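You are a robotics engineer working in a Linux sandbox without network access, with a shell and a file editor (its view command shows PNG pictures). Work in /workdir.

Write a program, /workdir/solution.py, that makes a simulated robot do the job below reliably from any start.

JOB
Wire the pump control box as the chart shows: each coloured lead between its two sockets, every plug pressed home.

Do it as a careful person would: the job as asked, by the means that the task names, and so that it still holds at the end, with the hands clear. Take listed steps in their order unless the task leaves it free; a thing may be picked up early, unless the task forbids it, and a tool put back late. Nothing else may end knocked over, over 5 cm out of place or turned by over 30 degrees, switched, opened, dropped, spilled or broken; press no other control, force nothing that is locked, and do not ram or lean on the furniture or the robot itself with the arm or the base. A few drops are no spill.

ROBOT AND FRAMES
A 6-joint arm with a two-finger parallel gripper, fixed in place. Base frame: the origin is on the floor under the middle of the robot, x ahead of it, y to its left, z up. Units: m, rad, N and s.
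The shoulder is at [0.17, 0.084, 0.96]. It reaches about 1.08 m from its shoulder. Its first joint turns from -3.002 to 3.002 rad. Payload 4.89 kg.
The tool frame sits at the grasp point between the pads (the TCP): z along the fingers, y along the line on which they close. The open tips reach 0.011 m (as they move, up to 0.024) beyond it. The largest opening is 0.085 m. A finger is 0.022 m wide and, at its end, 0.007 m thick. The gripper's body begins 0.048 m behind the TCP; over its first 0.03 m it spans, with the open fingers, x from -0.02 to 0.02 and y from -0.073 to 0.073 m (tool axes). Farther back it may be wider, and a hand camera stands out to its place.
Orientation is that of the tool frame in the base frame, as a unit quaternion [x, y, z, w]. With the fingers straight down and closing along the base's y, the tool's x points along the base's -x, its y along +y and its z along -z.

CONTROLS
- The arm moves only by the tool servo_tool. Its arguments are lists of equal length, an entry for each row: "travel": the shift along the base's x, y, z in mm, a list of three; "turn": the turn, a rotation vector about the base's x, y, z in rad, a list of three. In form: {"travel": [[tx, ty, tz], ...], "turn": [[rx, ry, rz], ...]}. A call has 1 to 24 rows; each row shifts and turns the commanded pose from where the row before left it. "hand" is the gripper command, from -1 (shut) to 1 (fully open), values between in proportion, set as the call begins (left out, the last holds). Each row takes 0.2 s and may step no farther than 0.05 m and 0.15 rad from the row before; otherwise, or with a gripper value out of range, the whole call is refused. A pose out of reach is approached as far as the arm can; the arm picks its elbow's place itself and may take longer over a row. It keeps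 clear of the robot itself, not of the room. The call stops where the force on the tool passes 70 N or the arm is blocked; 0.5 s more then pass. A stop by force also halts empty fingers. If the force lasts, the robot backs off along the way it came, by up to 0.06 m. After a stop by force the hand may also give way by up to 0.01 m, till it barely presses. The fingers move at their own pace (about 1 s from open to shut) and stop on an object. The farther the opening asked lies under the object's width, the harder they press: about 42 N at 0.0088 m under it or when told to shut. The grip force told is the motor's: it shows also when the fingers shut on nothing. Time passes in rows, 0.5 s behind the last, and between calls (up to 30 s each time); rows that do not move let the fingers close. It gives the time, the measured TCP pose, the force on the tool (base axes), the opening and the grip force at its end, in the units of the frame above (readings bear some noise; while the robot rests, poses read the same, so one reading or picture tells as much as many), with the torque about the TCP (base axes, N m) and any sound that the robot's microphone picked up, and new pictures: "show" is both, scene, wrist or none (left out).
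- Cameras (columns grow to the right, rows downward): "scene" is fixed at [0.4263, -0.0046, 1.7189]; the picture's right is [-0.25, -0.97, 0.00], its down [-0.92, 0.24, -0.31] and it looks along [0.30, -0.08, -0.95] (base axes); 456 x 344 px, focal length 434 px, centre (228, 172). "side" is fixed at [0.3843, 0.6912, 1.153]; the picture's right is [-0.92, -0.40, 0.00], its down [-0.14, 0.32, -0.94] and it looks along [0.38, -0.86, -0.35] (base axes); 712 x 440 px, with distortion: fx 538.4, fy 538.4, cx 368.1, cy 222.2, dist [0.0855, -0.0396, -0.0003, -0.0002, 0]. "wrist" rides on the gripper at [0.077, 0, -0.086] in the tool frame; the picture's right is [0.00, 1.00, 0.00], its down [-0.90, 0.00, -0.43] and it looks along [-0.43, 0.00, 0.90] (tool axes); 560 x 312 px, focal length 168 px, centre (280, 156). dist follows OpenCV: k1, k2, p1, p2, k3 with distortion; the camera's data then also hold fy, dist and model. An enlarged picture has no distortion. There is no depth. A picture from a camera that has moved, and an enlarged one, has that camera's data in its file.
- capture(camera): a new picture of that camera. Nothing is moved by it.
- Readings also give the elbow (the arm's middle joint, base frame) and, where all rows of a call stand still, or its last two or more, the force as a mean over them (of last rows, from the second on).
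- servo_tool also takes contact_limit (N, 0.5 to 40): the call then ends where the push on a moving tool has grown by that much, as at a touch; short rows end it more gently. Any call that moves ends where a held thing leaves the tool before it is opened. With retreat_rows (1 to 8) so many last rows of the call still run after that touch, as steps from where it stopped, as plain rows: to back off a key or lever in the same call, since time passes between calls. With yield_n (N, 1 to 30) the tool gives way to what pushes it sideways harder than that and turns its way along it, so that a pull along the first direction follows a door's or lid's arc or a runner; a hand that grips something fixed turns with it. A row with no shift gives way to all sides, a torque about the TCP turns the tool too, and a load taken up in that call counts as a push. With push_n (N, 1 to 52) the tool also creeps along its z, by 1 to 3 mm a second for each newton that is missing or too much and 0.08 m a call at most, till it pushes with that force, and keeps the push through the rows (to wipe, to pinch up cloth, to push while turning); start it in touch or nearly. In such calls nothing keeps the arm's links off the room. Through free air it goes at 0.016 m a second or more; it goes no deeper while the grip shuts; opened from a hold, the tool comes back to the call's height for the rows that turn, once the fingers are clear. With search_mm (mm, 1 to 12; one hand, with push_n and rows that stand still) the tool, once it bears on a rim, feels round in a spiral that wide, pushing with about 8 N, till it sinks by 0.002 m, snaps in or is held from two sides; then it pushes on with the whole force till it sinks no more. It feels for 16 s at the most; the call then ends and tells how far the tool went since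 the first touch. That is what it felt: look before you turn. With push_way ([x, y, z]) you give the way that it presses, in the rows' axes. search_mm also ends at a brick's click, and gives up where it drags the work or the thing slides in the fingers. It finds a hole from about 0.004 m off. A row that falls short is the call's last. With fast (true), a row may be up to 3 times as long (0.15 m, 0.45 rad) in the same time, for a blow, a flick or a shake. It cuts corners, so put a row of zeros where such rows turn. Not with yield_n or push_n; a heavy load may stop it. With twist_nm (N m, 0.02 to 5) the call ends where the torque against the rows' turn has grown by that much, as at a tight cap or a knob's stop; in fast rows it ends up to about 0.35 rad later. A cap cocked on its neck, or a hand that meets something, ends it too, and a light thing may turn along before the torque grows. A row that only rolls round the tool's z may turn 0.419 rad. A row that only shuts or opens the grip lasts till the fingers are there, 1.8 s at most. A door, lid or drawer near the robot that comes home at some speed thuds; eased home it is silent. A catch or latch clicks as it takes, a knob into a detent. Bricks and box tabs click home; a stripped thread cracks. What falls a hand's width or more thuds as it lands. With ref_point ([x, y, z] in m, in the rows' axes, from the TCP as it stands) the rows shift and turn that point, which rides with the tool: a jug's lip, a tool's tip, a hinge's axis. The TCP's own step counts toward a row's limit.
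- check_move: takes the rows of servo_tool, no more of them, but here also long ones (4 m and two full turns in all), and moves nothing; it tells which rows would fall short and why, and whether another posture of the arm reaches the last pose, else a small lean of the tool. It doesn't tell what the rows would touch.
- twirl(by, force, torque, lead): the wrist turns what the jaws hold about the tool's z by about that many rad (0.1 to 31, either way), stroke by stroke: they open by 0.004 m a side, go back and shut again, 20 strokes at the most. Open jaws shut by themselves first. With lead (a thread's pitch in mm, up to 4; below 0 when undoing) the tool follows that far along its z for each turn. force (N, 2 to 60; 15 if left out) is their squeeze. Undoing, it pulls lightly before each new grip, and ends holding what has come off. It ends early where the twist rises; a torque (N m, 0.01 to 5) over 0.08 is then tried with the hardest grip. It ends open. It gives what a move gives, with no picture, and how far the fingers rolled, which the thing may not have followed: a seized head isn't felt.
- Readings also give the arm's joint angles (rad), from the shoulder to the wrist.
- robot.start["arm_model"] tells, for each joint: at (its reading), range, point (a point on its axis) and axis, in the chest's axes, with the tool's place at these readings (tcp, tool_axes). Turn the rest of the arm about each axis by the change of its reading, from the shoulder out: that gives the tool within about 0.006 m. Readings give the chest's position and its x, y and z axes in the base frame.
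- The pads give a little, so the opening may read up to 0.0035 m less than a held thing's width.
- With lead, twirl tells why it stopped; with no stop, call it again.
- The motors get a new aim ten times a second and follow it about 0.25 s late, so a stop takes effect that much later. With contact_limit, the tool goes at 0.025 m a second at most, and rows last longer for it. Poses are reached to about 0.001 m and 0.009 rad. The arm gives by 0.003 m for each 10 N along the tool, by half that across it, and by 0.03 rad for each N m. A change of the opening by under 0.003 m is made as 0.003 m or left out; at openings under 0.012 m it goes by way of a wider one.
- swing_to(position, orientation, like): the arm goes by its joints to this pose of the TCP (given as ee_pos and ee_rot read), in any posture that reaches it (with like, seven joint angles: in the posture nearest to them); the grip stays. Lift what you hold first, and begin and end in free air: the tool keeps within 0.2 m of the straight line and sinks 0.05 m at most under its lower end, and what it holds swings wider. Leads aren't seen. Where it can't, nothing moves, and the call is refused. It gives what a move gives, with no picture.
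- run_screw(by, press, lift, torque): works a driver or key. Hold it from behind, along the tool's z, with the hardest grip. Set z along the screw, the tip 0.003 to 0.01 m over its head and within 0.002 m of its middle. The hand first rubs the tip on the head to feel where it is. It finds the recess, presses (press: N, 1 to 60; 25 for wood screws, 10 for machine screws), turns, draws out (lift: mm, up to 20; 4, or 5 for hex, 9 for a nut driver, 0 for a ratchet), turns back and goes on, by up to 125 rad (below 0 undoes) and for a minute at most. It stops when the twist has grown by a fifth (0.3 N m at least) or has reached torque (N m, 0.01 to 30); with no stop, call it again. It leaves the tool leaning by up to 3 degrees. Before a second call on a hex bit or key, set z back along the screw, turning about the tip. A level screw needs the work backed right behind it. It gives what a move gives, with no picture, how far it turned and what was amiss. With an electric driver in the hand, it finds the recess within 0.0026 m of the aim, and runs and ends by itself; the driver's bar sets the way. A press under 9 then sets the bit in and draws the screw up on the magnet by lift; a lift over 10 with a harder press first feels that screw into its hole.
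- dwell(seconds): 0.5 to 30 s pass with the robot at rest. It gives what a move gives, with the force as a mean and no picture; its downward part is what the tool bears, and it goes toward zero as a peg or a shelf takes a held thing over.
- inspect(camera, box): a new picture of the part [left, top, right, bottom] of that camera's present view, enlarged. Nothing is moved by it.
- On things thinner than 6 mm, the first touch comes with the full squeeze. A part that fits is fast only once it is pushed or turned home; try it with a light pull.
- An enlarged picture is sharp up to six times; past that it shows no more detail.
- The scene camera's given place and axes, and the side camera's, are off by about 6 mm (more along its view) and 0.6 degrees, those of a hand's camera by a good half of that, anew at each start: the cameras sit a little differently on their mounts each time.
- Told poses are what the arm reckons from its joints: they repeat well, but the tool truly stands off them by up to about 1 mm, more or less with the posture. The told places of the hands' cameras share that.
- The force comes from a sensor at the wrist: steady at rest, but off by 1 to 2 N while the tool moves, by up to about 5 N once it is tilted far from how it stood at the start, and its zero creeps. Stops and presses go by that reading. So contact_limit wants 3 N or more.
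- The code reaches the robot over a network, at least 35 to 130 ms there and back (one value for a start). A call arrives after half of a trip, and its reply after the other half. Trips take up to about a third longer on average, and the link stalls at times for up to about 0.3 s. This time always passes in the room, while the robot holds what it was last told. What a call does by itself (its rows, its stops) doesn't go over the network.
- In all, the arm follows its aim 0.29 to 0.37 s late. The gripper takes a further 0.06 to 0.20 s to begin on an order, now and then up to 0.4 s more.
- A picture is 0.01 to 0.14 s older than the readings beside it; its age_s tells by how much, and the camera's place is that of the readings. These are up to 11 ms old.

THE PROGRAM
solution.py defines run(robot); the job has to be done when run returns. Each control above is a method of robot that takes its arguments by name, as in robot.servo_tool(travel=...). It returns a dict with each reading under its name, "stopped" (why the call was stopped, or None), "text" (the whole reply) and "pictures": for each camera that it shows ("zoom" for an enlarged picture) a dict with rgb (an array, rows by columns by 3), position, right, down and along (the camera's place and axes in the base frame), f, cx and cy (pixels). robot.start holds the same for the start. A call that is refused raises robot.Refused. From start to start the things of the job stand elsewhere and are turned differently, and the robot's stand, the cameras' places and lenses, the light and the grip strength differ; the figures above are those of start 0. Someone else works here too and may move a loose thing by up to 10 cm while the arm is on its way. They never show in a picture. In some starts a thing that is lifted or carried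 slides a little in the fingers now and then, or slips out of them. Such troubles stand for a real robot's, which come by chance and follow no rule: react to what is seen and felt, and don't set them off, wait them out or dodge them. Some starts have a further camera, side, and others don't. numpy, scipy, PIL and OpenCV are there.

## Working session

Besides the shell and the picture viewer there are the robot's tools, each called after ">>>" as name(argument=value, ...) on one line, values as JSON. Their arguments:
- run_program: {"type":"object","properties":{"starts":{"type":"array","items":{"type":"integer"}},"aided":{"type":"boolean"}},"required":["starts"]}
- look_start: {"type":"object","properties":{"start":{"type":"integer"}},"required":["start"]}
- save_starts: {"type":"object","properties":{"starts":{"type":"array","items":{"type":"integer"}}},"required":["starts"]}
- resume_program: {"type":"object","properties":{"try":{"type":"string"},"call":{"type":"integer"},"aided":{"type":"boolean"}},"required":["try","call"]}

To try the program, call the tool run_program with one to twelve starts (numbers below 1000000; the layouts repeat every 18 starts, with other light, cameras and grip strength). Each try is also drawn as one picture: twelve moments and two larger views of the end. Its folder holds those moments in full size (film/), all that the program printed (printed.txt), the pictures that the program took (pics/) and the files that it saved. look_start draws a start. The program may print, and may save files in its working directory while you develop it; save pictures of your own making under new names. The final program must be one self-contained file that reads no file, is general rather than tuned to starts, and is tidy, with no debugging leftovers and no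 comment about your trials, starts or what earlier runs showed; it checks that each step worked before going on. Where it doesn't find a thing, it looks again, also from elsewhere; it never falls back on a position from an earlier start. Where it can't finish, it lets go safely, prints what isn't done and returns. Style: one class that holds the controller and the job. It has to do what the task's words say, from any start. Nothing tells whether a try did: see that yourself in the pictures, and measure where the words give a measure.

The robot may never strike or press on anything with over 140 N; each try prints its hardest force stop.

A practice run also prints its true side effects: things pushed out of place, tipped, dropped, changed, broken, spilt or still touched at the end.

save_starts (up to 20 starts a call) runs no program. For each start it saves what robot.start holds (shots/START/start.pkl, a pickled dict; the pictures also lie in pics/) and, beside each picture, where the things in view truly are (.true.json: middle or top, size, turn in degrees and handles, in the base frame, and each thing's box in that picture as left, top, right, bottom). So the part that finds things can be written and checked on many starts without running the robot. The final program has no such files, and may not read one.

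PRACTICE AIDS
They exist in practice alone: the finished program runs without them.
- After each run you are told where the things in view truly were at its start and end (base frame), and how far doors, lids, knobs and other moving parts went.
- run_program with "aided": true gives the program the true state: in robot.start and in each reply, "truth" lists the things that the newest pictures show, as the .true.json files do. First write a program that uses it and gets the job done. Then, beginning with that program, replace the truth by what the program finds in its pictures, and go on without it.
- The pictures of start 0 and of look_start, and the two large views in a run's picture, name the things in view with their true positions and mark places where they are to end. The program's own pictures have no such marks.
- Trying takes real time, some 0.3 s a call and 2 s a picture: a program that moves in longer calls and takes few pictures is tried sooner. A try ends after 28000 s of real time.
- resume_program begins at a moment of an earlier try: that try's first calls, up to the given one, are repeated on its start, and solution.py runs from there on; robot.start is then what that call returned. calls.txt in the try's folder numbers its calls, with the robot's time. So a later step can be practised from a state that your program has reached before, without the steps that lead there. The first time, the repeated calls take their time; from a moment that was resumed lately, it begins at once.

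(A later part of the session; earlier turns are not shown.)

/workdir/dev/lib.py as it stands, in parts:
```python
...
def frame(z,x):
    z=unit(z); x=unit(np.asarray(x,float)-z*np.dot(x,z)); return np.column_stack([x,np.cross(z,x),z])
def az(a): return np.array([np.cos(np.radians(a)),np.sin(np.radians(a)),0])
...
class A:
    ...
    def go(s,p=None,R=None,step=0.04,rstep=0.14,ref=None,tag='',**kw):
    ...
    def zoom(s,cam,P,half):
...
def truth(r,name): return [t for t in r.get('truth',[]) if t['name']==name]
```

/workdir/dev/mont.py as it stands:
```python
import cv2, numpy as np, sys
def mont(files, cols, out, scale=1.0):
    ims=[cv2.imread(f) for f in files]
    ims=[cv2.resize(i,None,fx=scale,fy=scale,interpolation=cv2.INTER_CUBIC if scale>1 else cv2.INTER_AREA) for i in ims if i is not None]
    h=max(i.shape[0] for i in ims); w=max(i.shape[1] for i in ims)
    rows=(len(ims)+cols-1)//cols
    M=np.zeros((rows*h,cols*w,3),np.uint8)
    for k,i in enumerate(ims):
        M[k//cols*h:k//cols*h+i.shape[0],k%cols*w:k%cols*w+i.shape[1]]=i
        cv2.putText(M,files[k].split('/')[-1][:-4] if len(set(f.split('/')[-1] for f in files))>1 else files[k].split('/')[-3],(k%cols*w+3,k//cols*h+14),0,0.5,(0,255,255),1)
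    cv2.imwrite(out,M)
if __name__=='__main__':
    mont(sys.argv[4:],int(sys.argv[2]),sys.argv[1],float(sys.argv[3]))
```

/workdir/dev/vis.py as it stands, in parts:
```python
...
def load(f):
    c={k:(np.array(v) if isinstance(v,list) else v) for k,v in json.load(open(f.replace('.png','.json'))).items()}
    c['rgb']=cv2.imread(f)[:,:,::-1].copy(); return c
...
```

>>> run_program(starts=[0], aided=true)

```text
start 0: the program ran to its end; ended at 18 s after 16 calls; force stops 0; side effects: cb blue lead b is still touched; picture: runs/004_start0/film.png
truly, at the start (base frame, m): brown lead middle [0.816, 0.166, 0.743]; brown plug middle [0.842, 0.107, 0.746], turned 4.0 degrees; brown plug middle [0.8, 0.104, 0.746], turned 4.0 degrees; red lead middle [0.722, 0.175, 0.743]; red plug middle [0.755, 0.122, 0.746], turned 16.0 degrees; red plug middle [0.715, 0.111, 0.746], turned 16.0 degrees; blue lead middle [0.69, 0.262, 0.743]; blue plug middle [0.695, 0.196, 0.746], turned -14.0 degrees; blue plug middle [0.654, 0.206, 0.746], turned -14.0 degrees; green lead middle [0.593, 0.189, 0.742]; green plug middle [0.58, 0.094, 0.746], turned -20.0 degrees; green plug middle [0.541, 0.109, 0.746], turned -20.0 degrees; black lead middle [0.827, -0.346, 0.743]; black plug middle [0.865, -0.294, 0.746], turned -17.0 degrees; black plug middle [0.825, -0.282, 0.746], turned -17.0 degrees; orange lead middle [0.71, -0.372, 0.743]
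truly, at the end (base frame, m): brown lead middle [0.816, 0.166, 0.743]; brown plug middle [0.842, 0.107, 0.746], turned 4.0 degrees; brown plug middle [0.8, 0.104, 0.746], turned 4.0 degrees; red lead middle [0.722, 0.175, 0.743]; red plug middle [0.755, 0.122, 0.746], turned 16.0 degrees; red plug middle [0.715, 0.111, 0.746], turned 16.0 degrees; blue lead middle [0.689, 0.212, 0.936]; blue plug middle [0.692, 0.215, 0.86], turned -73.0 degrees; blue plug middle [0.654, 0.206, 0.895], turned -81.0 degrees; green lead middle [0.593, 0.189, 0.742]; green plug middle [0.58, 0.094, 0.746], turned -20.0 degrees; green plug middle [0.541, 0.109, 0.746], turned -20.0 degrees; black lead middle [0.827, -0.346, 0.743]; black plug middle [0.865, -0.294, 0.746], turned -17.0 degrees; black plug middle [0.825, -0.282, 0.746], turned -17.0 degrees; orange lead middle [0.71, -0.372, 0.743]
T=[-0.09, -0.1, 0.05] open=0.012 g=41.9 q=[0.394, 0.998, 0.0, 1.176, 1.473, 2.286, -0.66] stop=None []
    {'name': 'blue lead', 'centre': [0.69, 0.262, 0.743], 'corners': [[0.699, 0.216, 0.746], [0.712, 0.285, 0.742], [0.681, 0.291, 0.742], [0.659, 0.225, 0.746]], 'top_z': 0.746}
    {'name': 'blue plug', 'centre': [0.695, 0.196, 0.746], 'size': [0.013, 0.013, 0.042], 'yaw': -14.0, 'tilt': 90, 'foot_top_z': [0.738, 0.754]}
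    {'name': 'blue plug', 'centre': [0.655, 0.206, 0.746], 'size': [0.013, 0.013, 0.042], 'yaw': -13.0, 'tilt': 90, 'foot_top_z': [0.738, 0.755]}
 t=13.3 real=7 p=[0.6582, 0.2227, 0.8028] err=0.6 F=[-0.6, -0.1, -0.7] T=[-0.06, -0.09, 0.0] open=0.012 g=41.9 q=[0.394, 0.942, 0.0, 1.171, 1.412, 2.286, -0.66] stop=None []
    {'name': 'blue lead', 'centre': [0.69, 0.26, 0.768], 'corners': [[0.7, 0.214, 0.753], [0.712, 0.282, 0.763], [0.682, 0.29, 0.774], [0.659, 0.225, 0.786]], 'top_z': 0.786}
    {'name': 'blue plug', 'centre': [0.695, 0.194, 0.749], 'size': [0.013, 0.013, 0.042], 'yaw': -28.0, 'tilt': 78, 'foot_top_z': [0.735, 0.762]}
    {'name': 'blue plug', 'centre': [0.654, 0.206, 0.786], 'size': [0.013, 0.013, 0.042], 'yaw': -14.0, 'tilt': 90, 'foot_top_z': [0.777, 0.794]}
 t=14.8 real=9 p=[0.658, 0.2231, 0.9231] err=0.5 F=[-1.8, 0.2, -0.9] T=[-0.1, -0.17, 0.16] open=0.012 g=41.8 q=[0.396, 0.813, 0.0, 1.082, 1.187, 2.286, -0.651] stop=None []
    {'name': 'blue lead', 'centre': [0.675, 0.285, 0.864], 'corners': [[0.659, 0.226, 0.906], [0.699, 0.297, 0.794], [0.678, 0.311, 0.86], [0.659, 0.226, 0.906]], 'top_z': 0.906}
    {'name': 'blue plug', 'centre': [0.702, 0.296, 0.774], 'size': [0.013, 0.013, 0.042], 'yaw': 22.0, 'tilt': 8, 'foot_top_z': [0.751, 0.796]}
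    {'name': 'blue plug', 'centre': [0.654, 0.206, 0.906], 'size': [0.013, 0.013, 0.042], 'yaw': -13.0, 'tilt': 90, 'foot_top_z': [0.897, 0.914]}
 t=17.9 real=12 p=[0.6497, 0.1888, 0.914] err=0.9 F=[-0.8, -0.6, 1.1] T=[0.0, -0.08, -0.05] open=0.012 g=42.4 q=[-0.145, 0.347, 0.0, 1.929, 2.344, 0.965, -1.447] stop=None []
    {'name': 'blue lead', 'centre': [0.689, 0.213, 0.936], 'corners': [[0.654, 0.206, 0.916], [0.715, 0.213, 0.943], [0.715, 0.213, 0.943], [0.655, 0.208, 0.93]], 'top_z': 0.97}
    {'name': 'blue plug', 'centre': [0.693, 0.219, 0.86], 'size': [0.013, 0.013, 0.042], 'yaw': -71.0, 'tilt': 13, 'foot_top_z': [0.837, 0.882]}
    {'name': 'blue plug', 'centre': [0.654, 0.206, 0.896], 'size': [0.013, 0.013, 0.042], 'yaw': -81.0, 'tilt': 1, 'foot_top_z': [0.874, 0.917]}
```

```bash
cd /workdir; cat > dev/last.sh <<'E'
#!/bin/bash
# usage: last.sh cols scale pattern
R=$(ls -d /workdir/runs/* | tail -1); cd /workdir
python3 dev/mont.py dev/m1.png ${1:-3} ${2:-0.9} $(ls $R/pics/*.png | grep -v /000_ | grep -E "${3:-.}")
E
chmod +x dev/last.sh; dev/last.sh; cat $(ls -d runs/* | tail -1)/printed.txt
```

```text
 t=3.5 real=1 p=[0.5994, 0.2003, 0.9497] err=0.7 F=[-0.7, 0.4, 0.7] T=[-0.06, -0.13, -0.03] open=0.03 g=0.1 q=[0.12, 0.264, 0.0, 1.778, 2.04, 1.569, 0.12] stop=None []
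 t=6.6 real=2 p=[0.6583, 0.2223, 0.823] err=0.6 F=[-1.2, 0.2, -0.4] T=[-0.08, -0.15, 0.1] open=0.03 g=0.0 q=[0.394, 0.916, 0.0, 1.166, 1.382, 2.286, -0.663] stop=None []
 t=7.8 real=2 p=[0.6577, 0.2229, 0.7737] err=0.6 F=[-0.6, 0.0, -0.3] T=[-0.04, -0.1, 0.04] open=0.03 g=0.0 q=[0.396, 0.983, 0.0, 1.176, 1.457, 2.286, -0.658] stop=None []
 t=9.6 real=3 p=[0.6587, 0.2228, 0.7624] err=2.2 F=[-0.7, 0.3, 0.6] T=[-0.07, -0.08, 0.05] open=0.03 g=0.1 q=[0.396, 1.0, 0.0, 1.176, 1.473, 2.286, -0.66] stop=stopped in row 5: the force on the tool changed by as much as was asked; the commanded pose now lies on the row's line, as far along as the tool got []
[0.65549915 0.20988708 0.73959625]
 t=10.6 real=4 p=[0.6585, 0.2228, 0.7633] err=0.2 F=[-0.7, 0.5, -0.5] T=[-0.1, -0.09, 0.06] open=0.03 g=0.0 q=[0.394, 0.998, 0.0, 1.178, 1.473, 2.286, -0.66] stop=None []
hand t=12.2 real=5 p=[0.6585, 0.2229, 0.7633] err=0.0 F=[-0.8, 0.4, -0.3] T=[-0.09, -0.1, 0.05] open=0.012 g=41.9 q=[0.394, 0.998, 0.0, 1.176, 1.473, 2.286, -0.66] stop=None []
    {'name': 'blue lead', 'centre': [0.69, 0.262, 0.743], 'corners': [[0.699, 0.216, 0.746], [0.712, 0.285, 0.742], [0.681, 0.291, 0.742], [0.659, 0.225, 0.746]], 'top_z': 0.746}
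    {'name': 'blue plug', 'centre': [0.695, 0.196, 0.746], 'size': [0.013, 0.013, 0.042], 'yaw': -14.0, 'tilt': 90, 'foot_top_z': [0.738, 0.754]}
    {'name': 'blue plug', 'centre': [0.655, 0.206, 0.746], 'size': [0.013, 0.013, 0.042], 'yaw': -13.0, 'tilt': 90, 'foot_top_z': [0.738, 0.755]}
 t=13.3 real=7 p=[0.6582, 0.2227, 0.8028] err=0.6 F=[-0.6, -0.1, -0.7] T=[-0.06, -0.09, 0.0] open=0.012 g=41.9 q=[0.394, 0.942, 0.0, 1.171, 1.412, 2.286, -0.66] stop=None []
    {'name': 'blue lead', 'centre': [0.69, 0.26, 0.768], 'corners': [[0.7, 0.214, 0.753], [0.712, 0.282, 0.763], [0.682, 0.29, 0.774], [0.659, 0.225, 0.786]], 'top_z': 0.786}
    {'name': 'blue plug', 'centre': [0.695, 0.194, 0.749], 'size': [0.013, 0.013, 0.042], 'yaw': -28.0, 'tilt': 78, 'foot_top_z': [0.735, 0.762]}
    {'name': 'blue plug', 'centre': [0.654, 0.206, 0.786], 'size': [0.013, 0.013, 0.042], 'yaw': -14.0, 'tilt': 90, 'foot_top_z': [0.777, 0.794]}
 t=14.8 real=9 p=[0.658, 0.2231, 0.9231] err=0.5 F=[-1.8, 0.2, -0.9] T=[-0.1, -0.17, 0.16] open=0.012 g=41.8 q=[0.396, 0.813, 0.0, 1.082, 1.187, 2.286, -0.651] stop=None []
    {'name': 'blue lead', 'centre': [0.675, 0.285, 0.864], 'corners': [[0.659, 0.226, 0.906], [0.699, 0.297, 0.794], [0.678, 0.311, 0.86], [0.659, 0.226, 0.906]], 'top_z': 0.906}
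    {'name': 'blue plug', 'centre': [0.702, 0.296, 0.774], 'size': [0.013, 0.013, 0.042], 'yaw': 22.0, 'tilt': 8, 'foot_top_z': [0.751, 0.796]}
    {'name': 'blue plug', 'centre': [0.654, 0.206, 0.906], 'size': [0.013, 0.013, 0.042], 'yaw': -13.0, 'tilt': 90, 'foot_top_z': [0.897, 0.914]}
 t=17.9 real=12 p=[0.6497, 0.1888, 0.914] err=0.9 F=[-0.8, -0.6, 1.1] T=[0.0, -0.08, -0.05] open=0.012 g=42.4 q=[-0.145, 0.347, 0.0, 1.929, 2.344, 0.965, -1.447] stop=None []
    {'name': 'blue lead', 'centre': [0.689, 0.213, 0.936], 'corners': [[0.654, 0.206, 0.916], [0.715, 0.213, 0.943], [0.715, 0.213, 0.943], [0.655, 0.208, 0.93]], 'top_z': 0.97}
    {'name': 'blue plug', 'centre': [0.693, 0.219, 0.86], 'size': [0.013, 0.013, 0.042], 'yaw': -71.0, 'tilt': 13, 'foot_top_z': [0.837, 0.882]}
    {'name': 'blue plug', 'centre': [0.654, 0.206, 0.896], 'size': [0.013, 0.013, 0.042], 'yaw': -81.0, 'tilt': 1, 'foot_top_z': [0.874, 0.917]}
```

View /workdir/dev/m1.png

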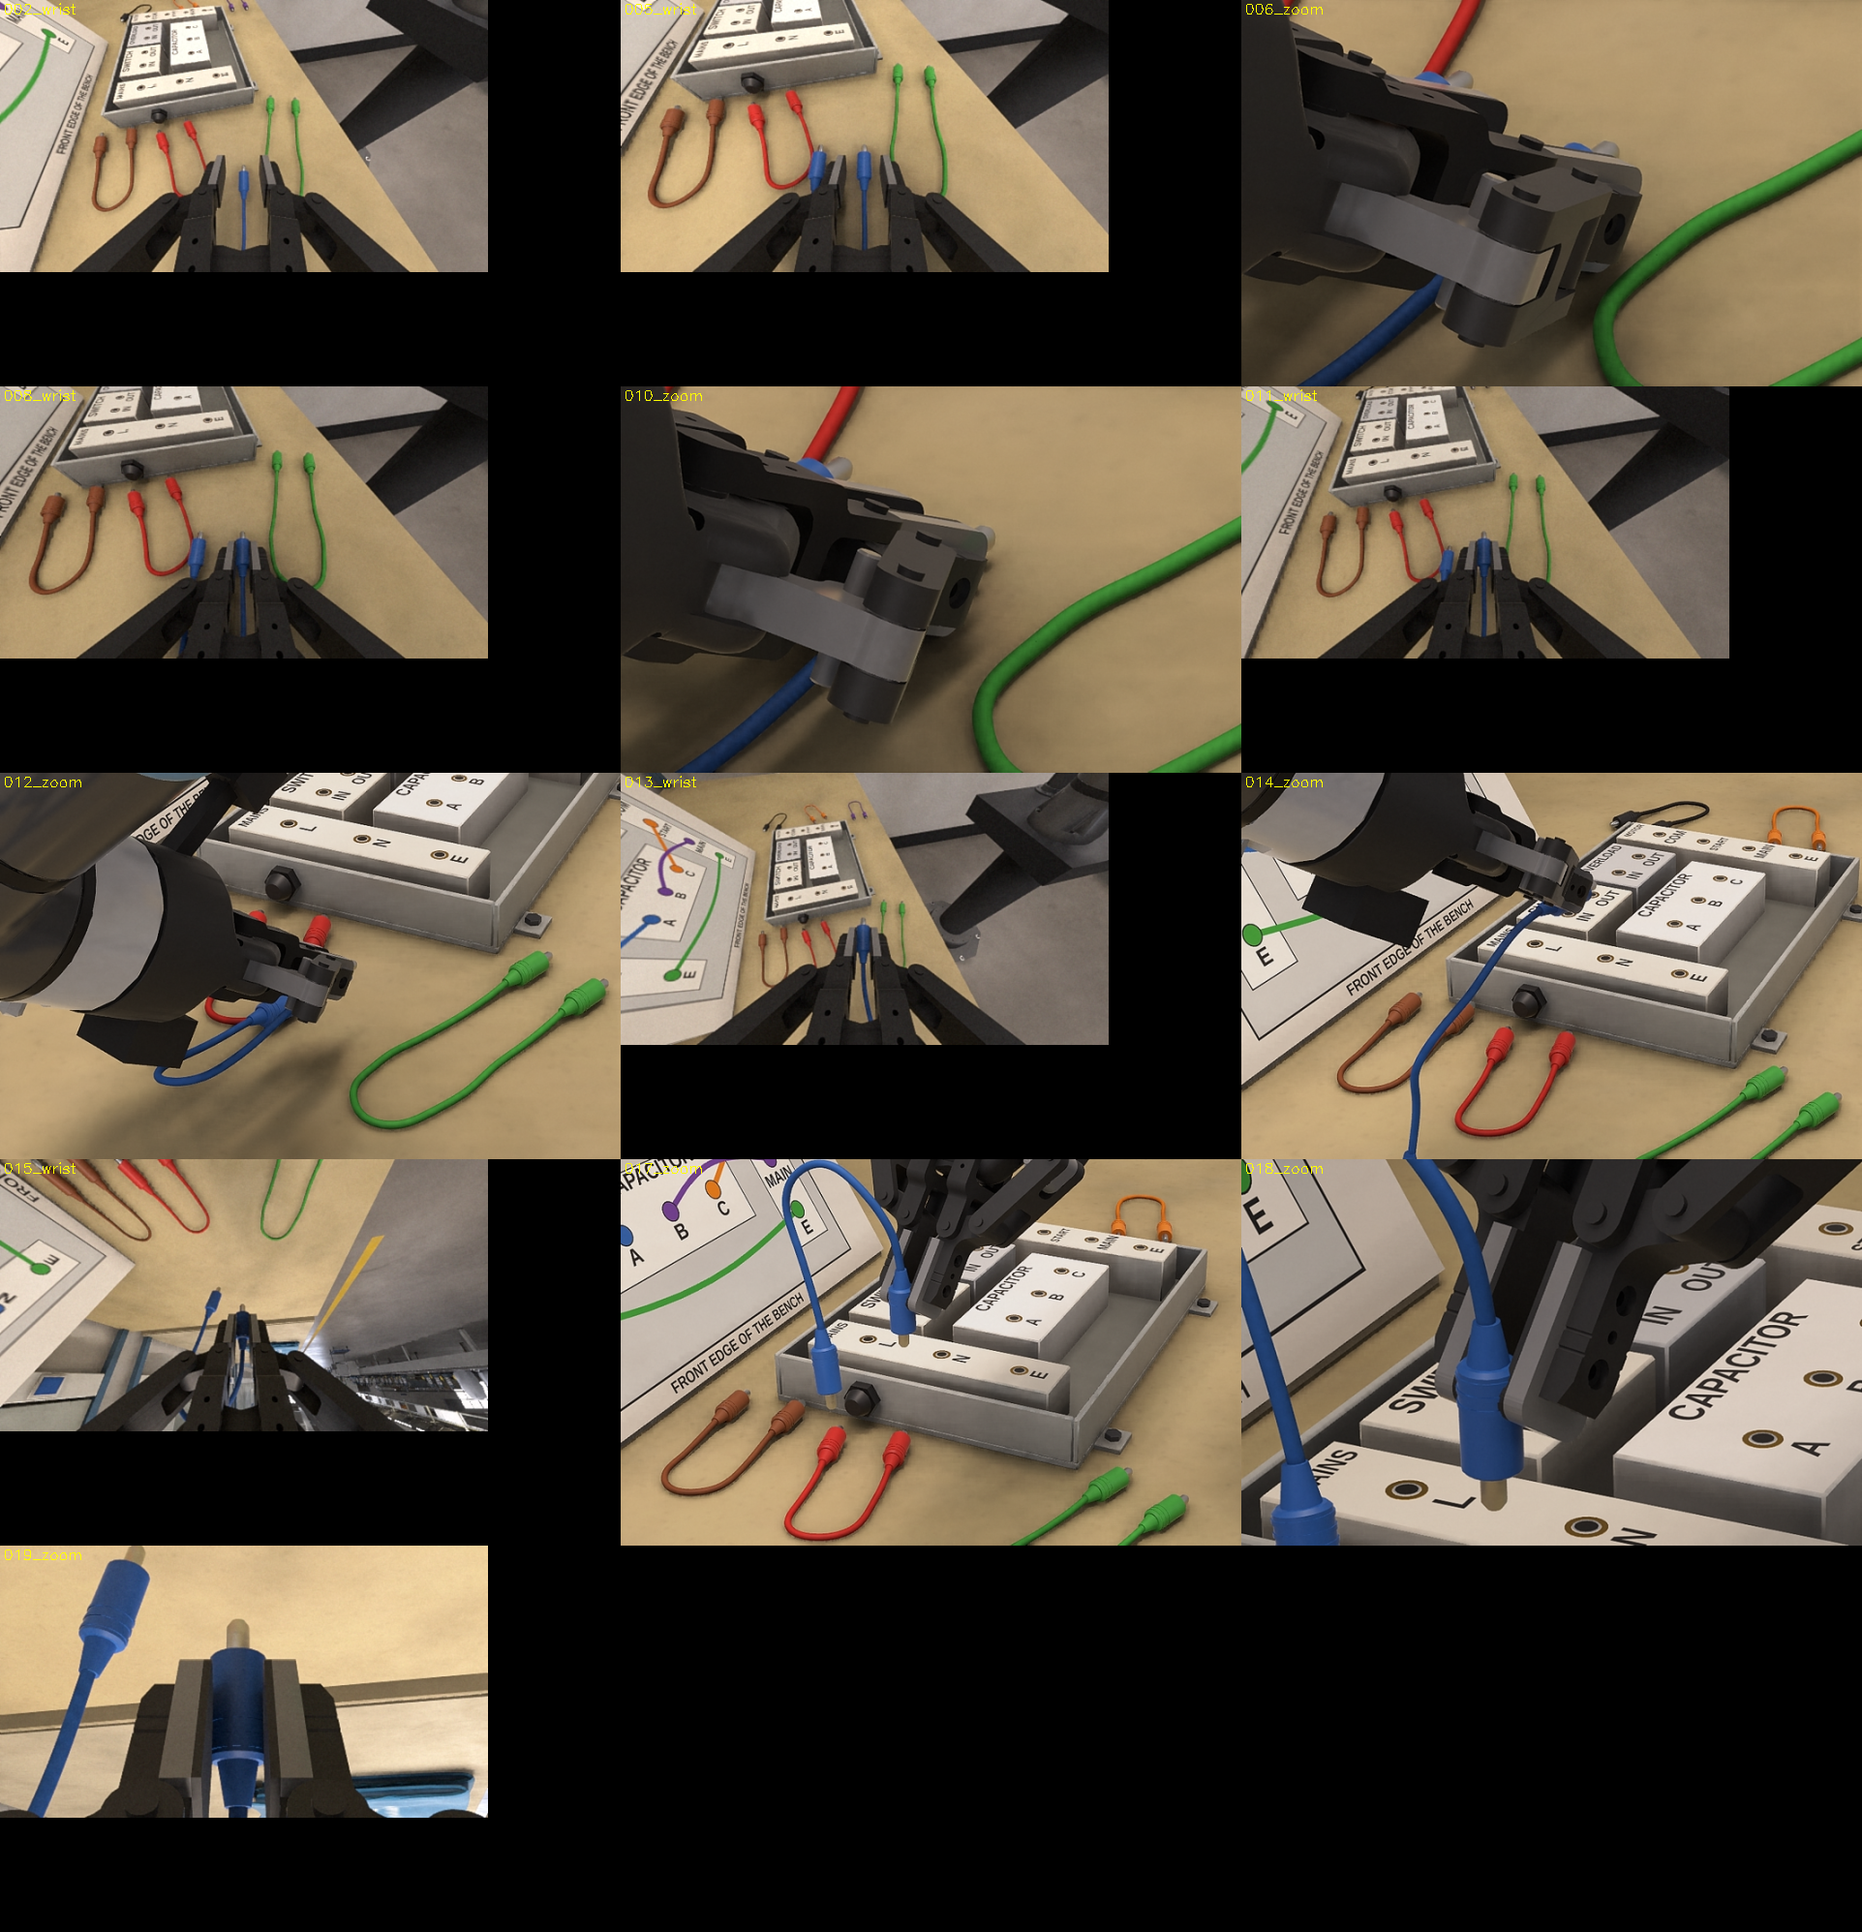

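```bash
cd /workdir; cat runs/004_start0/calls.txt | tail -5; cat > solution.py <<'E'
import sys,os
sys.path.insert(0,'/workdir/dev')
from lib import *
def pl(r,n):
    for t in r.get('truth',[]):
        if t['name'].startswith(n) and 'plug' in t['name']: print('   ',t['centre'],t['tilt'],t['yaw'],t['foot_top_z'])
def run(robot):
    a=A(robot)
    a.cams={k:v for k,v in __import__('pickle').load(open('/workdir/shots/0/start.pkl','rb'))['pictures'].items()}
    r=robot.capture(camera='wrist'); 
    c=min([np.array(t['centre']) for t in truth(r,'blue plug')],key=lambda c:np.linalg.norm(c-a.p))
    tip=a.R.T@(c-Z*0.021-a.p); tip[1]=0; print('tip',tip)
    th=np.radians(35)
    R=frame(-np.cos(th)*Z+np.sin(th)*az(0),-Z)
    S=np.array([0.6945,-0.0265,0.783])
    a.go(S+Z*0.1,R,ref=tip)
    r=robot.dwell(seconds=2)
    r=a.go(S+Z*0.06,R,ref=tip,show='both'); pl(r,'blue')
    a.zoom('side',S+Z*0.04,0.08)
    r=a.go(S+Z*0.03,R,ref=tip,show='wrist'); pl(r,'blue')
    r=a.go(S+Z*0.004,R,ref=tip,step=0.01,show='wrist'); pl(r,'blue')
    a.zoom('side',S+Z*0.03,0.06)
    a.zoom('wrist',S+Z*0.01,0.03)
    for i in range(12):
        a.go(a.p-Z*0.002)
        print(a.p+a.R@tip)
        if a.last['wrist_force'][2]>28: break
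    a.zoom('side',S+Z*0.03,0.06)
    r=a.zoom('wrist',S+Z*0.01,0.03); pl(r,'blue')
E
```

```text
12 14.8 s inspect
13 17.9 s servo_tool
14 18.0 s inspect
15 18.1 s inspect
16 18.1 s inspect
```

>>> resume_program(try="004_start0", call=16, aided=true)

```text
start 0: the program ran to its end; ended at 35 s after 20 calls; force stops 0; side effects: cb blue lead b is still touched; picture: runs/005_start0/film.png
truly, at the start (base frame, m): brown lead middle [0.816, 0.166, 0.743]; brown plug middle [0.842, 0.107, 0.746], turned 4.0 degrees; brown plug middle [0.8, 0.104, 0.746], turned 4.0 degrees; red lead middle [0.722, 0.175, 0.743]; red plug middle [0.755, 0.122, 0.746], turned 16.0 degrees; red plug middle [0.715, 0.111, 0.746], turned 16.0 degrees; blue lead middle [0.69, 0.262, 0.743]; blue plug middle [0.695, 0.196, 0.746], turned -14.0 degrees; blue plug middle [0.654, 0.206, 0.746], turned -14.0 degrees; green lead middle [0.593, 0.189, 0.742]; green plug middle [0.58, 0.094, 0.746], turned -20.0 degrees; green plug middle [0.541, 0.109, 0.746], turned -20.0 degrees; black lead middle [0.827, -0.346, 0.743]; black plug middle [0.865, -0.294, 0.746], turned -17.0 degrees; black plug middle [0.825, -0.282, 0.746], turned -17.0 degrees; orange lead middle [0.71, -0.372, 0.743]
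truly, at the end (base frame, m): brown lead middle [0.816, 0.166, 0.743]; brown plug middle [0.842, 0.107, 0.746], turned 4.0 degrees; brown plug middle [0.8, 0.104, 0.746], turned 4.0 degrees; red lead middle [0.722, 0.175, 0.743]; red plug middle [0.755, 0.122, 0.746], turned 16.0 degrees; red plug middle [0.715, 0.111, 0.746], turned 16.0 degrees; blue lead middle [0.702, -0.049, 0.865]; blue plug middle [0.703, -0.061, 0.803], turned -152.0 degrees; blue plug middle [0.694, -0.027, 0.803], turned -157.0 degrees; green lead middle [0.593, 0.189, 0.742]; green plug middle [0.58, 0.094, 0.746], turned -20.0 degrees; green plug middle [0.541, 0.109, 0.746], turned -20.0 degrees; black lead middle [0.827, -0.346, 0.743]; black plug middle [0.865, -0.294, 0.746], turned -17.0 degrees; black plug middle [0.825, -0.282, 0.746], turned -17.0 degrees; orange lead middle [0.71, -0.372, 0.743]
6, -0.03, 0.09] open=0.012 g=41.9 q=[-0.335, 0.463, 0.0, 2.182, 3.227, 1.391, -0.278] stop=None []
    [0.704, -0.062, 0.803] 13 -152.0 [0.78, 0.825]
    [0.694, -0.027, 0.834] 1 -157.0 [0.813, 0.856]
 t=26.7 real=7 p=[0.6766, -0.0269, 0.8257] err=0.6 F=[-1.8, -0.7, 1.9] T=[0.08, -0.06, 0.06] open=0.012 g=42.3 q=[-0.344, 0.531, 0.0, 2.187, 3.297, 1.37, -0.284] stop=None []
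    [0.703, -0.061, 0.803] 11 -152.0 [0.78, 0.825]
    [0.695, -0.027, 0.808] 1 -157.0 [0.786, 0.829]
 t=27.7 real=8 p=[0.6767, -0.027, 0.8238] err=0.2 F=[-2.1, -0.5, 1.7] T=[0.05, -0.12, 0.04] open=0.012 g=42.0 q=[-0.344, 0.536, 0.0, 2.187, 3.302, 1.37, -0.284] stop=None []
[ 0.69472517 -0.02673194  0.7845248 ]
 t=28.6 real=9 p=[0.6767, -0.027, 0.8222] err=0.4 F=[-1.6, -0.2, 1.8] T=[0.0, -0.02, 0.03] open=0.012 g=41.8 q=[-0.344, 0.539, 0.0, 2.187, 3.307, 1.37, -0.284] stop=None []
[ 0.69472517 -0.02673194  0.7829248 ]
 t=29.6 real=9 p=[0.6765, -0.0268, 0.8209] err=0.8 F=[-2.2, -0.1, 4.6] T=[0.04, -0.08, 0.04] open=0.012 g=41.2 q=[-0.344, 0.543, 0.0, 2.189, 3.313, 1.368, -0.286] stop=None []
[ 0.69460005 -0.02653197  0.78165925]
 t=30.5 real=10 p=[0.6764, -0.0268, 0.8208] err=1.9 F=[-2.6, 0.0, 8.8] T=[0.06, -0.11, 0.07] open=0.012 g=42.0 q=[-0.344, 0.545, 0.0, 2.19, 3.32, 1.368, -0.286] stop=None []
[ 0.69459848 -0.02653173  0.78160481]
 t=31.4 real=10 p=[0.6763, -0.0268, 0.8208] err=2.0 F=[-3.0, 0.5, 12.9] T=[0.05, -0.17, 0.05] open=0.012 g=42.2 q=[-0.346, 0.546, 0.0, 2.192, 3.327, 1.367, -0.286] stop=None []
[ 0.69474542 -0.02643455  0.7817212 ]
 t=32.3 real=10 p=[0.6761, -0.0268, 0.8207] err=1.9 F=[-3.7, 0.6, 16.9] T=[0.1, -0.24, 0.09] open=0.012 g=41.1 q=[-0.346, 0.548, 0.0, 2.194, 3.334, 1.365, -0.286] stop=None []
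[ 0.69469411 -0.02643454  0.78169173]
 t=33.2 real=11 p=[0.6763, -0.0269, 0.8206] err=1.9 F=[-6.5, 1.3, 21.6] T=[0.12, -0.23, 0.08] open=0.012 g=41.7 q=[-0.346, 0.55, 0.0, 2.194, 3.337, 1.363, -0.286] stop=None []
[ 0.69489411 -0.02653454  0.78159173]
 t=34.2 real=11 p=[0.6761, -0.0269, 0.8205] err=1.9 F=[-5.6, 1.5, 25.3] T=[0.11, -0.33, 0.09] open=0.012 g=42.2 q=[-0.347, 0.553, 0.0, 2.197, 3.348, 1.361, -0.288] stop=None []
[ 0.69494073 -0.02661974  0.78160954]
 t=35.1 real=12 p=[0.6761, -0.027, 0.8202] err=1.7 F=[-5.3, 1.6, 29.5] T=[0.12, -0.45, 0.08] open=0.012 g=41.6 q=[-0.347, 0.555, 0.0, 2.199, 3.358, 1.36, -0.286] stop=None []
[ 0.69511226 -0.02670744  0.78139319]
    [0.703, -0.061, 0.803] 11 -152.0 [0.78, 0.825]
    [0.694, -0.027, 0.803] 1 -157.0 [0.782, 0.824]
```

```bash
cd /workdir; dev/last.sh 3 0.85; cat $(ls -d runs/* | tail -1)/printed.txt
```

```text
tip [0.00769748 0.         0.04252374]
 t=20.9 real=2 p=[0.676, -0.0269, 0.9221] err=0.4 F=[-1.3, -1.1, 0.6] T=[0.11, -0.11, 0.07] open=0.012 g=41.6 q=[-0.342, 0.298, 0.0, 2.154, 3.042, 1.374, -0.286] stop=None []
 t=24.4 real=4 p=[0.6761, -0.0258, 0.8828] err=1.0 F=[-1.9, -1.0, 1.5] T=[0.08, -0.08, 0.09] open=0.012 g=41.9 q=[-0.34, 0.386, 0.0, 2.175, 3.142, 1.375, -0.284] stop=None []
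    [0.704, -0.061, 0.826] 12 -151.0 [0.803, 0.849]
    [0.694, -0.026, 0.865] 1 -157.0 [0.843, 0.886]
 t=25.4 real=6 p=[0.6765, -0.0269, 0.8524] err=0.9 F=[-1.0, -1.3, 0.9] T=[0.16, -0.03, 0.09] open=0.012 g=41.9 q=[-0.335, 0.463, 0.0, 2.182, 3.227, 1.391, -0.278] stop=None []
    [0.704, -0.062, 0.803] 13 -152.0 [0.78, 0.825]
    [0.694, -0.027, 0.834] 1 -157.0 [0.813, 0.856]
 t=26.7 real=7 p=[0.6766, -0.0269, 0.8257] err=0.6 F=[-1.8, -0.7, 1.9] T=[0.08, -0.06, 0.06] open=0.012 g=42.3 q=[-0.344, 0.531, 0.0, 2.187, 3.297, 1.37, -0.284] stop=None []
    [0.703, -0.061, 0.803] 11 -152.0 [0.78, 0.825]
    [0.695, -0.027, 0.808] 1 -157.0 [0.786, 0.829]
 t=27.7 real=8 p=[0.6767, -0.027, 0.8238] err=0.2 F=[-2.1, -0.5, 1.7] T=[0.05, -0.12, 0.04] open=0.012 g=42.0 q=[-0.344, 0.536, 0.0, 2.187, 3.302, 1.37, -0.284] stop=None []
[ 0.69472517 -0.02673194  0.7845248 ]
 t=28.6 real=9 p=[0.6767, -0.027, 0.8222] err=0.4 F=[-1.6, -0.2, 1.8] T=[0.0, -0.02, 0.03] open=0.012 g=41.8 q=[-0.344, 0.539, 0.0, 2.187, 3.307, 1.37, -0.284] stop=None []
[ 0.69472517 -0.02673194  0.7829248 ]
 t=29.6 real=9 p=[0.6765, -0.0268, 0.8209] err=0.8 F=[-2.2, -0.1, 4.6] T=[0.04, -0.08, 0.04] open=0.012 g=41.2 q=[-0.344, 0.543, 0.0, 2.189, 3.313, 1.368, -0.286] stop=None []
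[ 0.69460005 -0.02653197  0.78165925]
 t=30.5 real=10 p=[0.6764, -0.0268, 0.8208] err=1.9 F=[-2.6, 0.0, 8.8] T=[0.06, -0.11, 0.07] open=0.012 g=42.0 q=[-0.344, 0.545, 0.0, 2.19, 3.32, 1.368, -0.286] stop=None []
[ 0.69459848 -0.02653173  0.78160481]
 t=31.4 real=10 p=[0.6763, -0.0268, 0.8208] err=2.0 F=[-3.0, 0.5, 12.9] T=[0.05, -0.17, 0.05] open=0.012 g=42.2 q=[-0.346, 0.546, 0.0, 2.192, 3.327, 1.367, -0.286] stop=None []
[ 0.69474542 -0.02643455  0.7817212 ]
 t=32.3 real=10 p=[0.6761, -0.0268, 0.8207] err=1.9 F=[-3.7, 0.6, 16.9] T=[0.1, -0.24, 0.09] open=0.012 g=41.1 q=[-0.346, 0.548, 0.0, 2.194, 3.334, 1.365, -0.286] stop=None []
[ 0.69469411 -0.02643454  0.78169173]
 t=33.2 real=11 p=[0.6763, -0.0269, 0.8206] err=1.9 F=[-6.5, 1.3, 21.6] T=[0.12, -0.23, 0.08] open=0.012 g=41.7 q=[-0.346, 0.55, 0.0, 2.194, 3.337, 1.363, -0.286] stop=None []
[ 0.69489411 -0.02653454  0.78159173]
 t=34.2 real=11 p=[0.6761, -0.0269, 0.8205] err=1.9 F=[-5.6, 1.5, 25.3] T=[0.11, -0.33, 0.09] open=0.012 g=42.2 q=[-0.347, 0.553, 0.0, 2.197, 3.348, 1.361, -0.288] stop=None []
[ 0.69494073 -0.02661974  0.78160954]
 t=35.1 real=12 p=[0.6761, -0.027, 0.8202] err=1.7 F=[-5.3, 1.6, 29.5] T=[0.12, -0.45, 0.08] open=0.012 g=41.6 q=[-0.347, 0.555, 0.0, 2.199, 3.358, 1.36, -0.286] stop=None []
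[ 0.69511226 -0.02670744  0.78139319]
    [0.703, -0.061, 0.803] 11 -152.0 [0.78, 0.825]
    [0.694, -0.027, 0.803] 1 -157.0 [0.782, 0.824]
```

View /workdir/dev/m1.png

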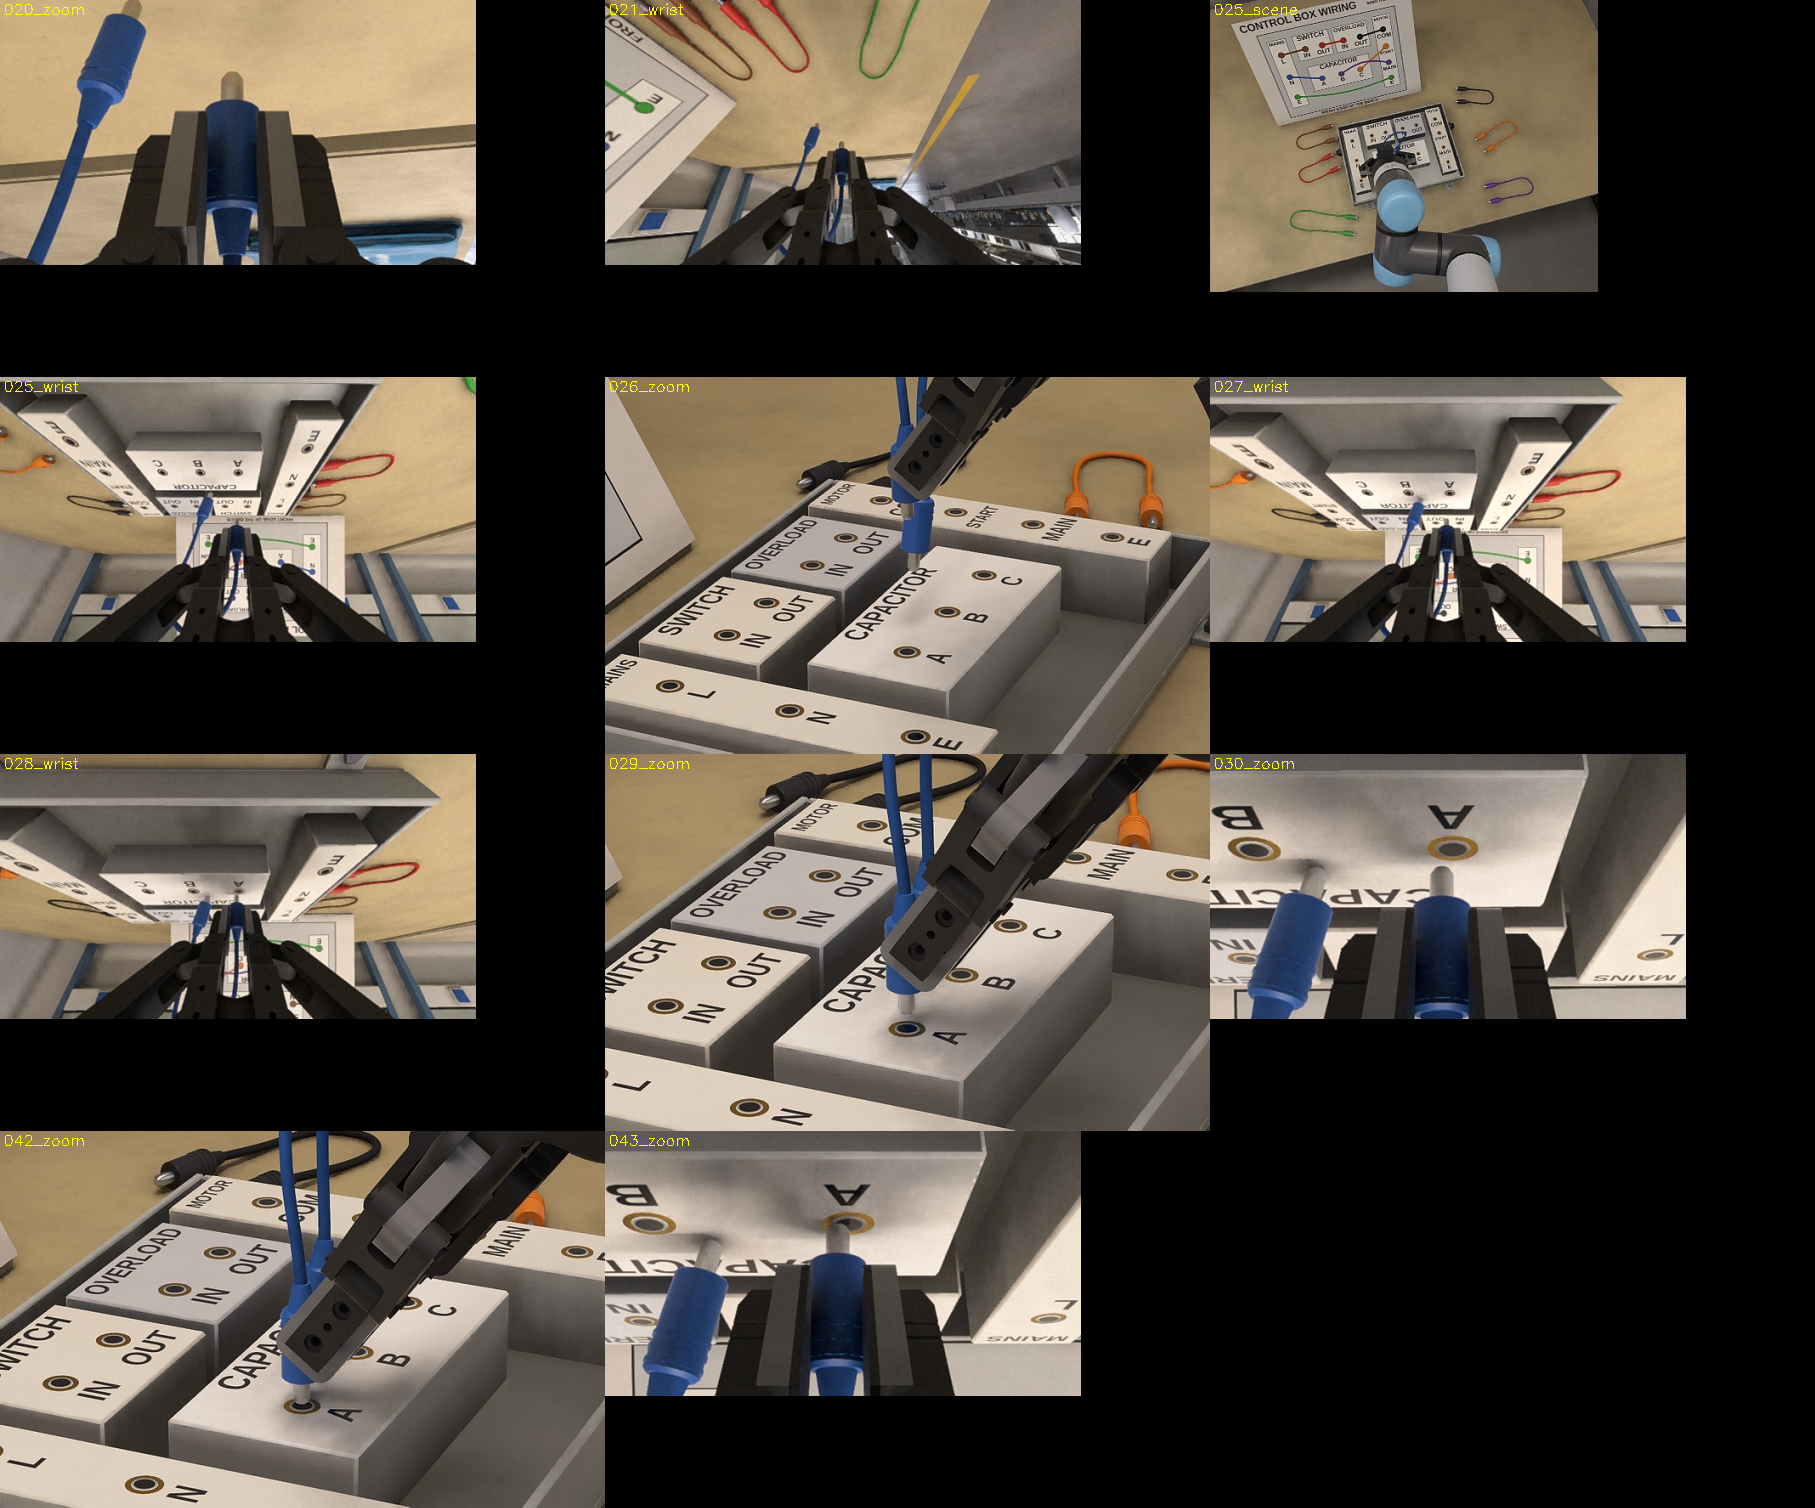

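```bash
cd /workdir; cat runs/005_start0/calls.txt | tail -22; cat > solution.py <<'E'
import sys,os
sys.path.insert(0,'/workdir/dev')
from lib import *
def pl(r,n):
    for t in r.get('truth',[]):
        if t['name'].startswith(n) and 'plug' in t['name']: print('   ',t['centre'],t['tilt'],t['yaw'],t['foot_top_z'])
def run(robot):
    a=A(robot)
    a.cams={k:v for k,v in __import__('pickle').load(open('/workdir/shots/0/start.pkl','rb'))['pictures'].items()}
    tip=np.array([0.0077,0,0.0425])
    S=np.array([0.6945,-0.0265,0.783])
    r=a.go(a.p+[-0.0015,0.002,0])
    a.zoom('wrist',S+Z*0.01,0.03)
    for i in range(24):
        r=a.go(a.p-Z*0.0015)
        print(a.p+a.R@tip)
        if 'click' in r['text']: print(r['text'])
        if a.last['wrist_force'][2]>36: break
    print(r['text'])
    a.zoom('side',S+Z*0.03,0.04)
    r=a.zoom('wrist',S+Z*0.01,0.03); pl(r,'blue')
E
```

```text
15 18.1 s inspect
16 18.1 s inspect
17 18.2 s capture
18 20.9 s servo_tool
19 23.5 s dwell
20 24.4 s servo_tool
21 24.4 s inspect
22 25.4 s servo_tool
23 26.7 s servo_tool
24 26.7 s inspect
25 26.8 s inspect
26 27.7 s servo_tool
27 28.6 s servo_tool
28 29.6 s servo_tool
29 30.5 s servo_tool
30 31.4 s servo_tool
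31 32.3 s servo_tool
32 33.2 s servo_tool
33 34.2 s servo_tool
34 35.1 s servo_tool
35 35.1 s inspect
36 35.2 s inspect
```

>>> resume_program(try="005_start0", call=25, aided=true)

```text
start 0: the program ran to its end; ended at 49 s after 27 calls; force stops 0; side effects: cb blue lead b is still touched; picture: runs/006_start0/film.png
truly, at the start (base frame, m): brown lead middle [0.816, 0.166, 0.743]; brown plug middle [0.842, 0.107, 0.746], turned 4.0 degrees; brown plug middle [0.8, 0.104, 0.746], turned 4.0 degrees; red lead middle [0.722, 0.175, 0.743]; red plug middle [0.755, 0.122, 0.746], turned 16.0 degrees; red plug middle [0.715, 0.111, 0.746], turned 16.0 degrees; blue lead middle [0.69, 0.262, 0.743]; blue plug middle [0.695, 0.196, 0.746], turned -14.0 degrees; blue plug middle [0.654, 0.206, 0.746], turned -14.0 degrees; green lead middle [0.593, 0.189, 0.742]; green plug middle [0.58, 0.094, 0.746], turned -20.0 degrees; green plug middle [0.541, 0.109, 0.746], turned -20.0 degrees; black lead middle [0.827, -0.346, 0.743]; black plug middle [0.865, -0.294, 0.746], turned -17.0 degrees; black plug middle [0.825, -0.282, 0.746], turned -17.0 degrees; orange lead middle [0.71, -0.372, 0.743]
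truly, at the end (base frame, m): brown lead middle [0.816, 0.166, 0.743]; brown plug middle [0.842, 0.107, 0.746], turned 4.0 degrees; brown plug middle [0.8, 0.104, 0.746], turned 4.0 degrees; red lead middle [0.722, 0.175, 0.743]; red plug middle [0.755, 0.122, 0.746], turned 16.0 degrees; red plug middle [0.715, 0.111, 0.746], turned 16.0 degrees; blue lead middle [0.7, -0.043, 0.861]; blue plug middle [0.702, -0.061, 0.803], turned -151.0 degrees; blue plug middle [0.693, -0.024, 0.794], turned -157.0 degrees; green lead middle [0.593, 0.189, 0.742]; green plug middle [0.58, 0.094, 0.746], turned -20.0 degrees; green plug middle [0.541, 0.109, 0.746], turned -20.0 degrees; black lead middle [0.827, -0.346, 0.743]; black plug middle [0.865, -0.294, 0.746], turned -17.0 degrees; black plug middle [0.825, -0.282, 0.746], turned -17.0 degrees; orange lead middle [0.71, -0.372, 0.743]
2422035  0.77250899]
 t=41.6 real=8 p=[0.6749, -0.0245, 0.8115] err=1.5 F=[-3.3, 0.1, 19.5] T=[0.14, -0.22, 0.13] open=0.012 g=42.1 q=[-0.342, 0.572, 0.0, 2.199, 3.367, 1.367, -0.283] stop=None []
[ 0.69347855 -0.02422035  0.77250899]
 t=42.5 real=9 p=[0.6748, -0.0245, 0.8114] err=1.4 F=[-4.7, 0.4, 23.3] T=[0.15, -0.3, 0.14] open=0.012 g=41.5 q=[-0.342, 0.574, 0.0, 2.199, 3.372, 1.367, -0.283] stop=None []
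[ 0.69355075 -0.02421995  0.77249151]
 t=43.5 real=9 p=[0.6748, -0.0245, 0.8113] err=1.4 F=[-4.6, 0.8, 25.4] T=[0.14, -0.3, 0.14] open=0.012 g=41.6 q=[-0.342, 0.576, 0.0, 2.201, 3.377, 1.365, -0.283] stop=None []
[ 0.69362471 -0.02421991  0.77242723]
 t=44.4 real=10 p=[0.6748, -0.0245, 0.8113] err=1.5 F=[-4.8, 0.8, 27.4] T=[0.15, -0.35, 0.14] open=0.012 g=41.6 q=[-0.342, 0.578, 0.0, 2.201, 3.382, 1.365, -0.283] stop=None []
[ 0.69379677 -0.02430508  0.77251051]
 t=45.3 real=10 p=[0.6748, -0.0246, 0.8111] err=1.3 F=[-5.4, 1.1, 31.5] T=[0.16, -0.48, 0.15] open=0.012 g=41.8 q=[-0.344, 0.581, 0.0, 2.203, 3.391, 1.363, -0.283] stop=None []
[ 0.69387042 -0.024405    0.77234667]
 t=46.2 real=11 p=[0.6747, -0.0244, 0.811] err=1.4 F=[-5.7, 1.2, 33.7] T=[0.16, -0.51, 0.16] open=0.012 g=41.5 q=[-0.344, 0.583, 0.0, 2.204, 3.396, 1.361, -0.283] stop=None []
[ 0.69394151 -0.02419245  0.77233139]
 t=47.2 real=11 p=[0.675, -0.0245, 0.8091] err=0.5 F=[-5.5, 1.5, 34.8] T=[0.16, -0.55, 0.15] open=0.012 g=41.5 q=[-0.344, 0.588, 0.0, 2.204, 3.405, 1.361, -0.284] stop=None []
[ 0.69431485 -0.0242923   0.77046798]
 t=48.1 real=12 p=[0.675, -0.0242, 0.8084] err=0.9 F=[-5.6, 2.1, 35.5] T=[0.09, -0.52, 0.1] open=0.012 g=41.6 q=[-0.344, 0.592, 0.0, 2.204, 3.407, 1.361, -0.284] stop=None []
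[ 0.69431485 -0.0239923   0.76976798]
 t=49.0 real=12 p=[0.6753, -0.0244, 0.8077] err=0.9 F=[-6.3, 2.3, 37.4] T=[0.07, -0.58, 0.09] open=0.012 g=41.2 q=[-0.344, 0.593, 0.0, 2.204, 3.41, 1.361, -0.283] stop=None []
[ 0.69461485 -0.0241923   0.76906798]
clock: 49.0
ee_pos: [0.6753, -0.0244, 0.8077]
ee_rot: [-0.003, 0.949, 0.002, 0.316]
wrist_force: [-6.3, 2.3, 37.4]
wrist_torque: [0.07, -0.58, 0.09]
opening: 0.012
grip_force: 41.2
joint angles: [-0.344, 0.593, 0.0, 2.204, 3.41, 1.361, -0.283]
elbow: [0.286, -0.074, 1.3119]
joints allow a turn about the tool's z of: [3.316, -2.618]
chest position: [-0.0008, 0.0001, 0.96]
chest axes: [[1.0, 0.0, 0.0009], [0.0, 1.0, -0.0001], [-0.0009, 0.0001, 1.0]]
    [0.702, -0.061, 0.803] 10 -151.0 [0.78, 0.825]
    [0.693, -0.024, 0.794] 0 -157.0 [0.772, 0.815]
```

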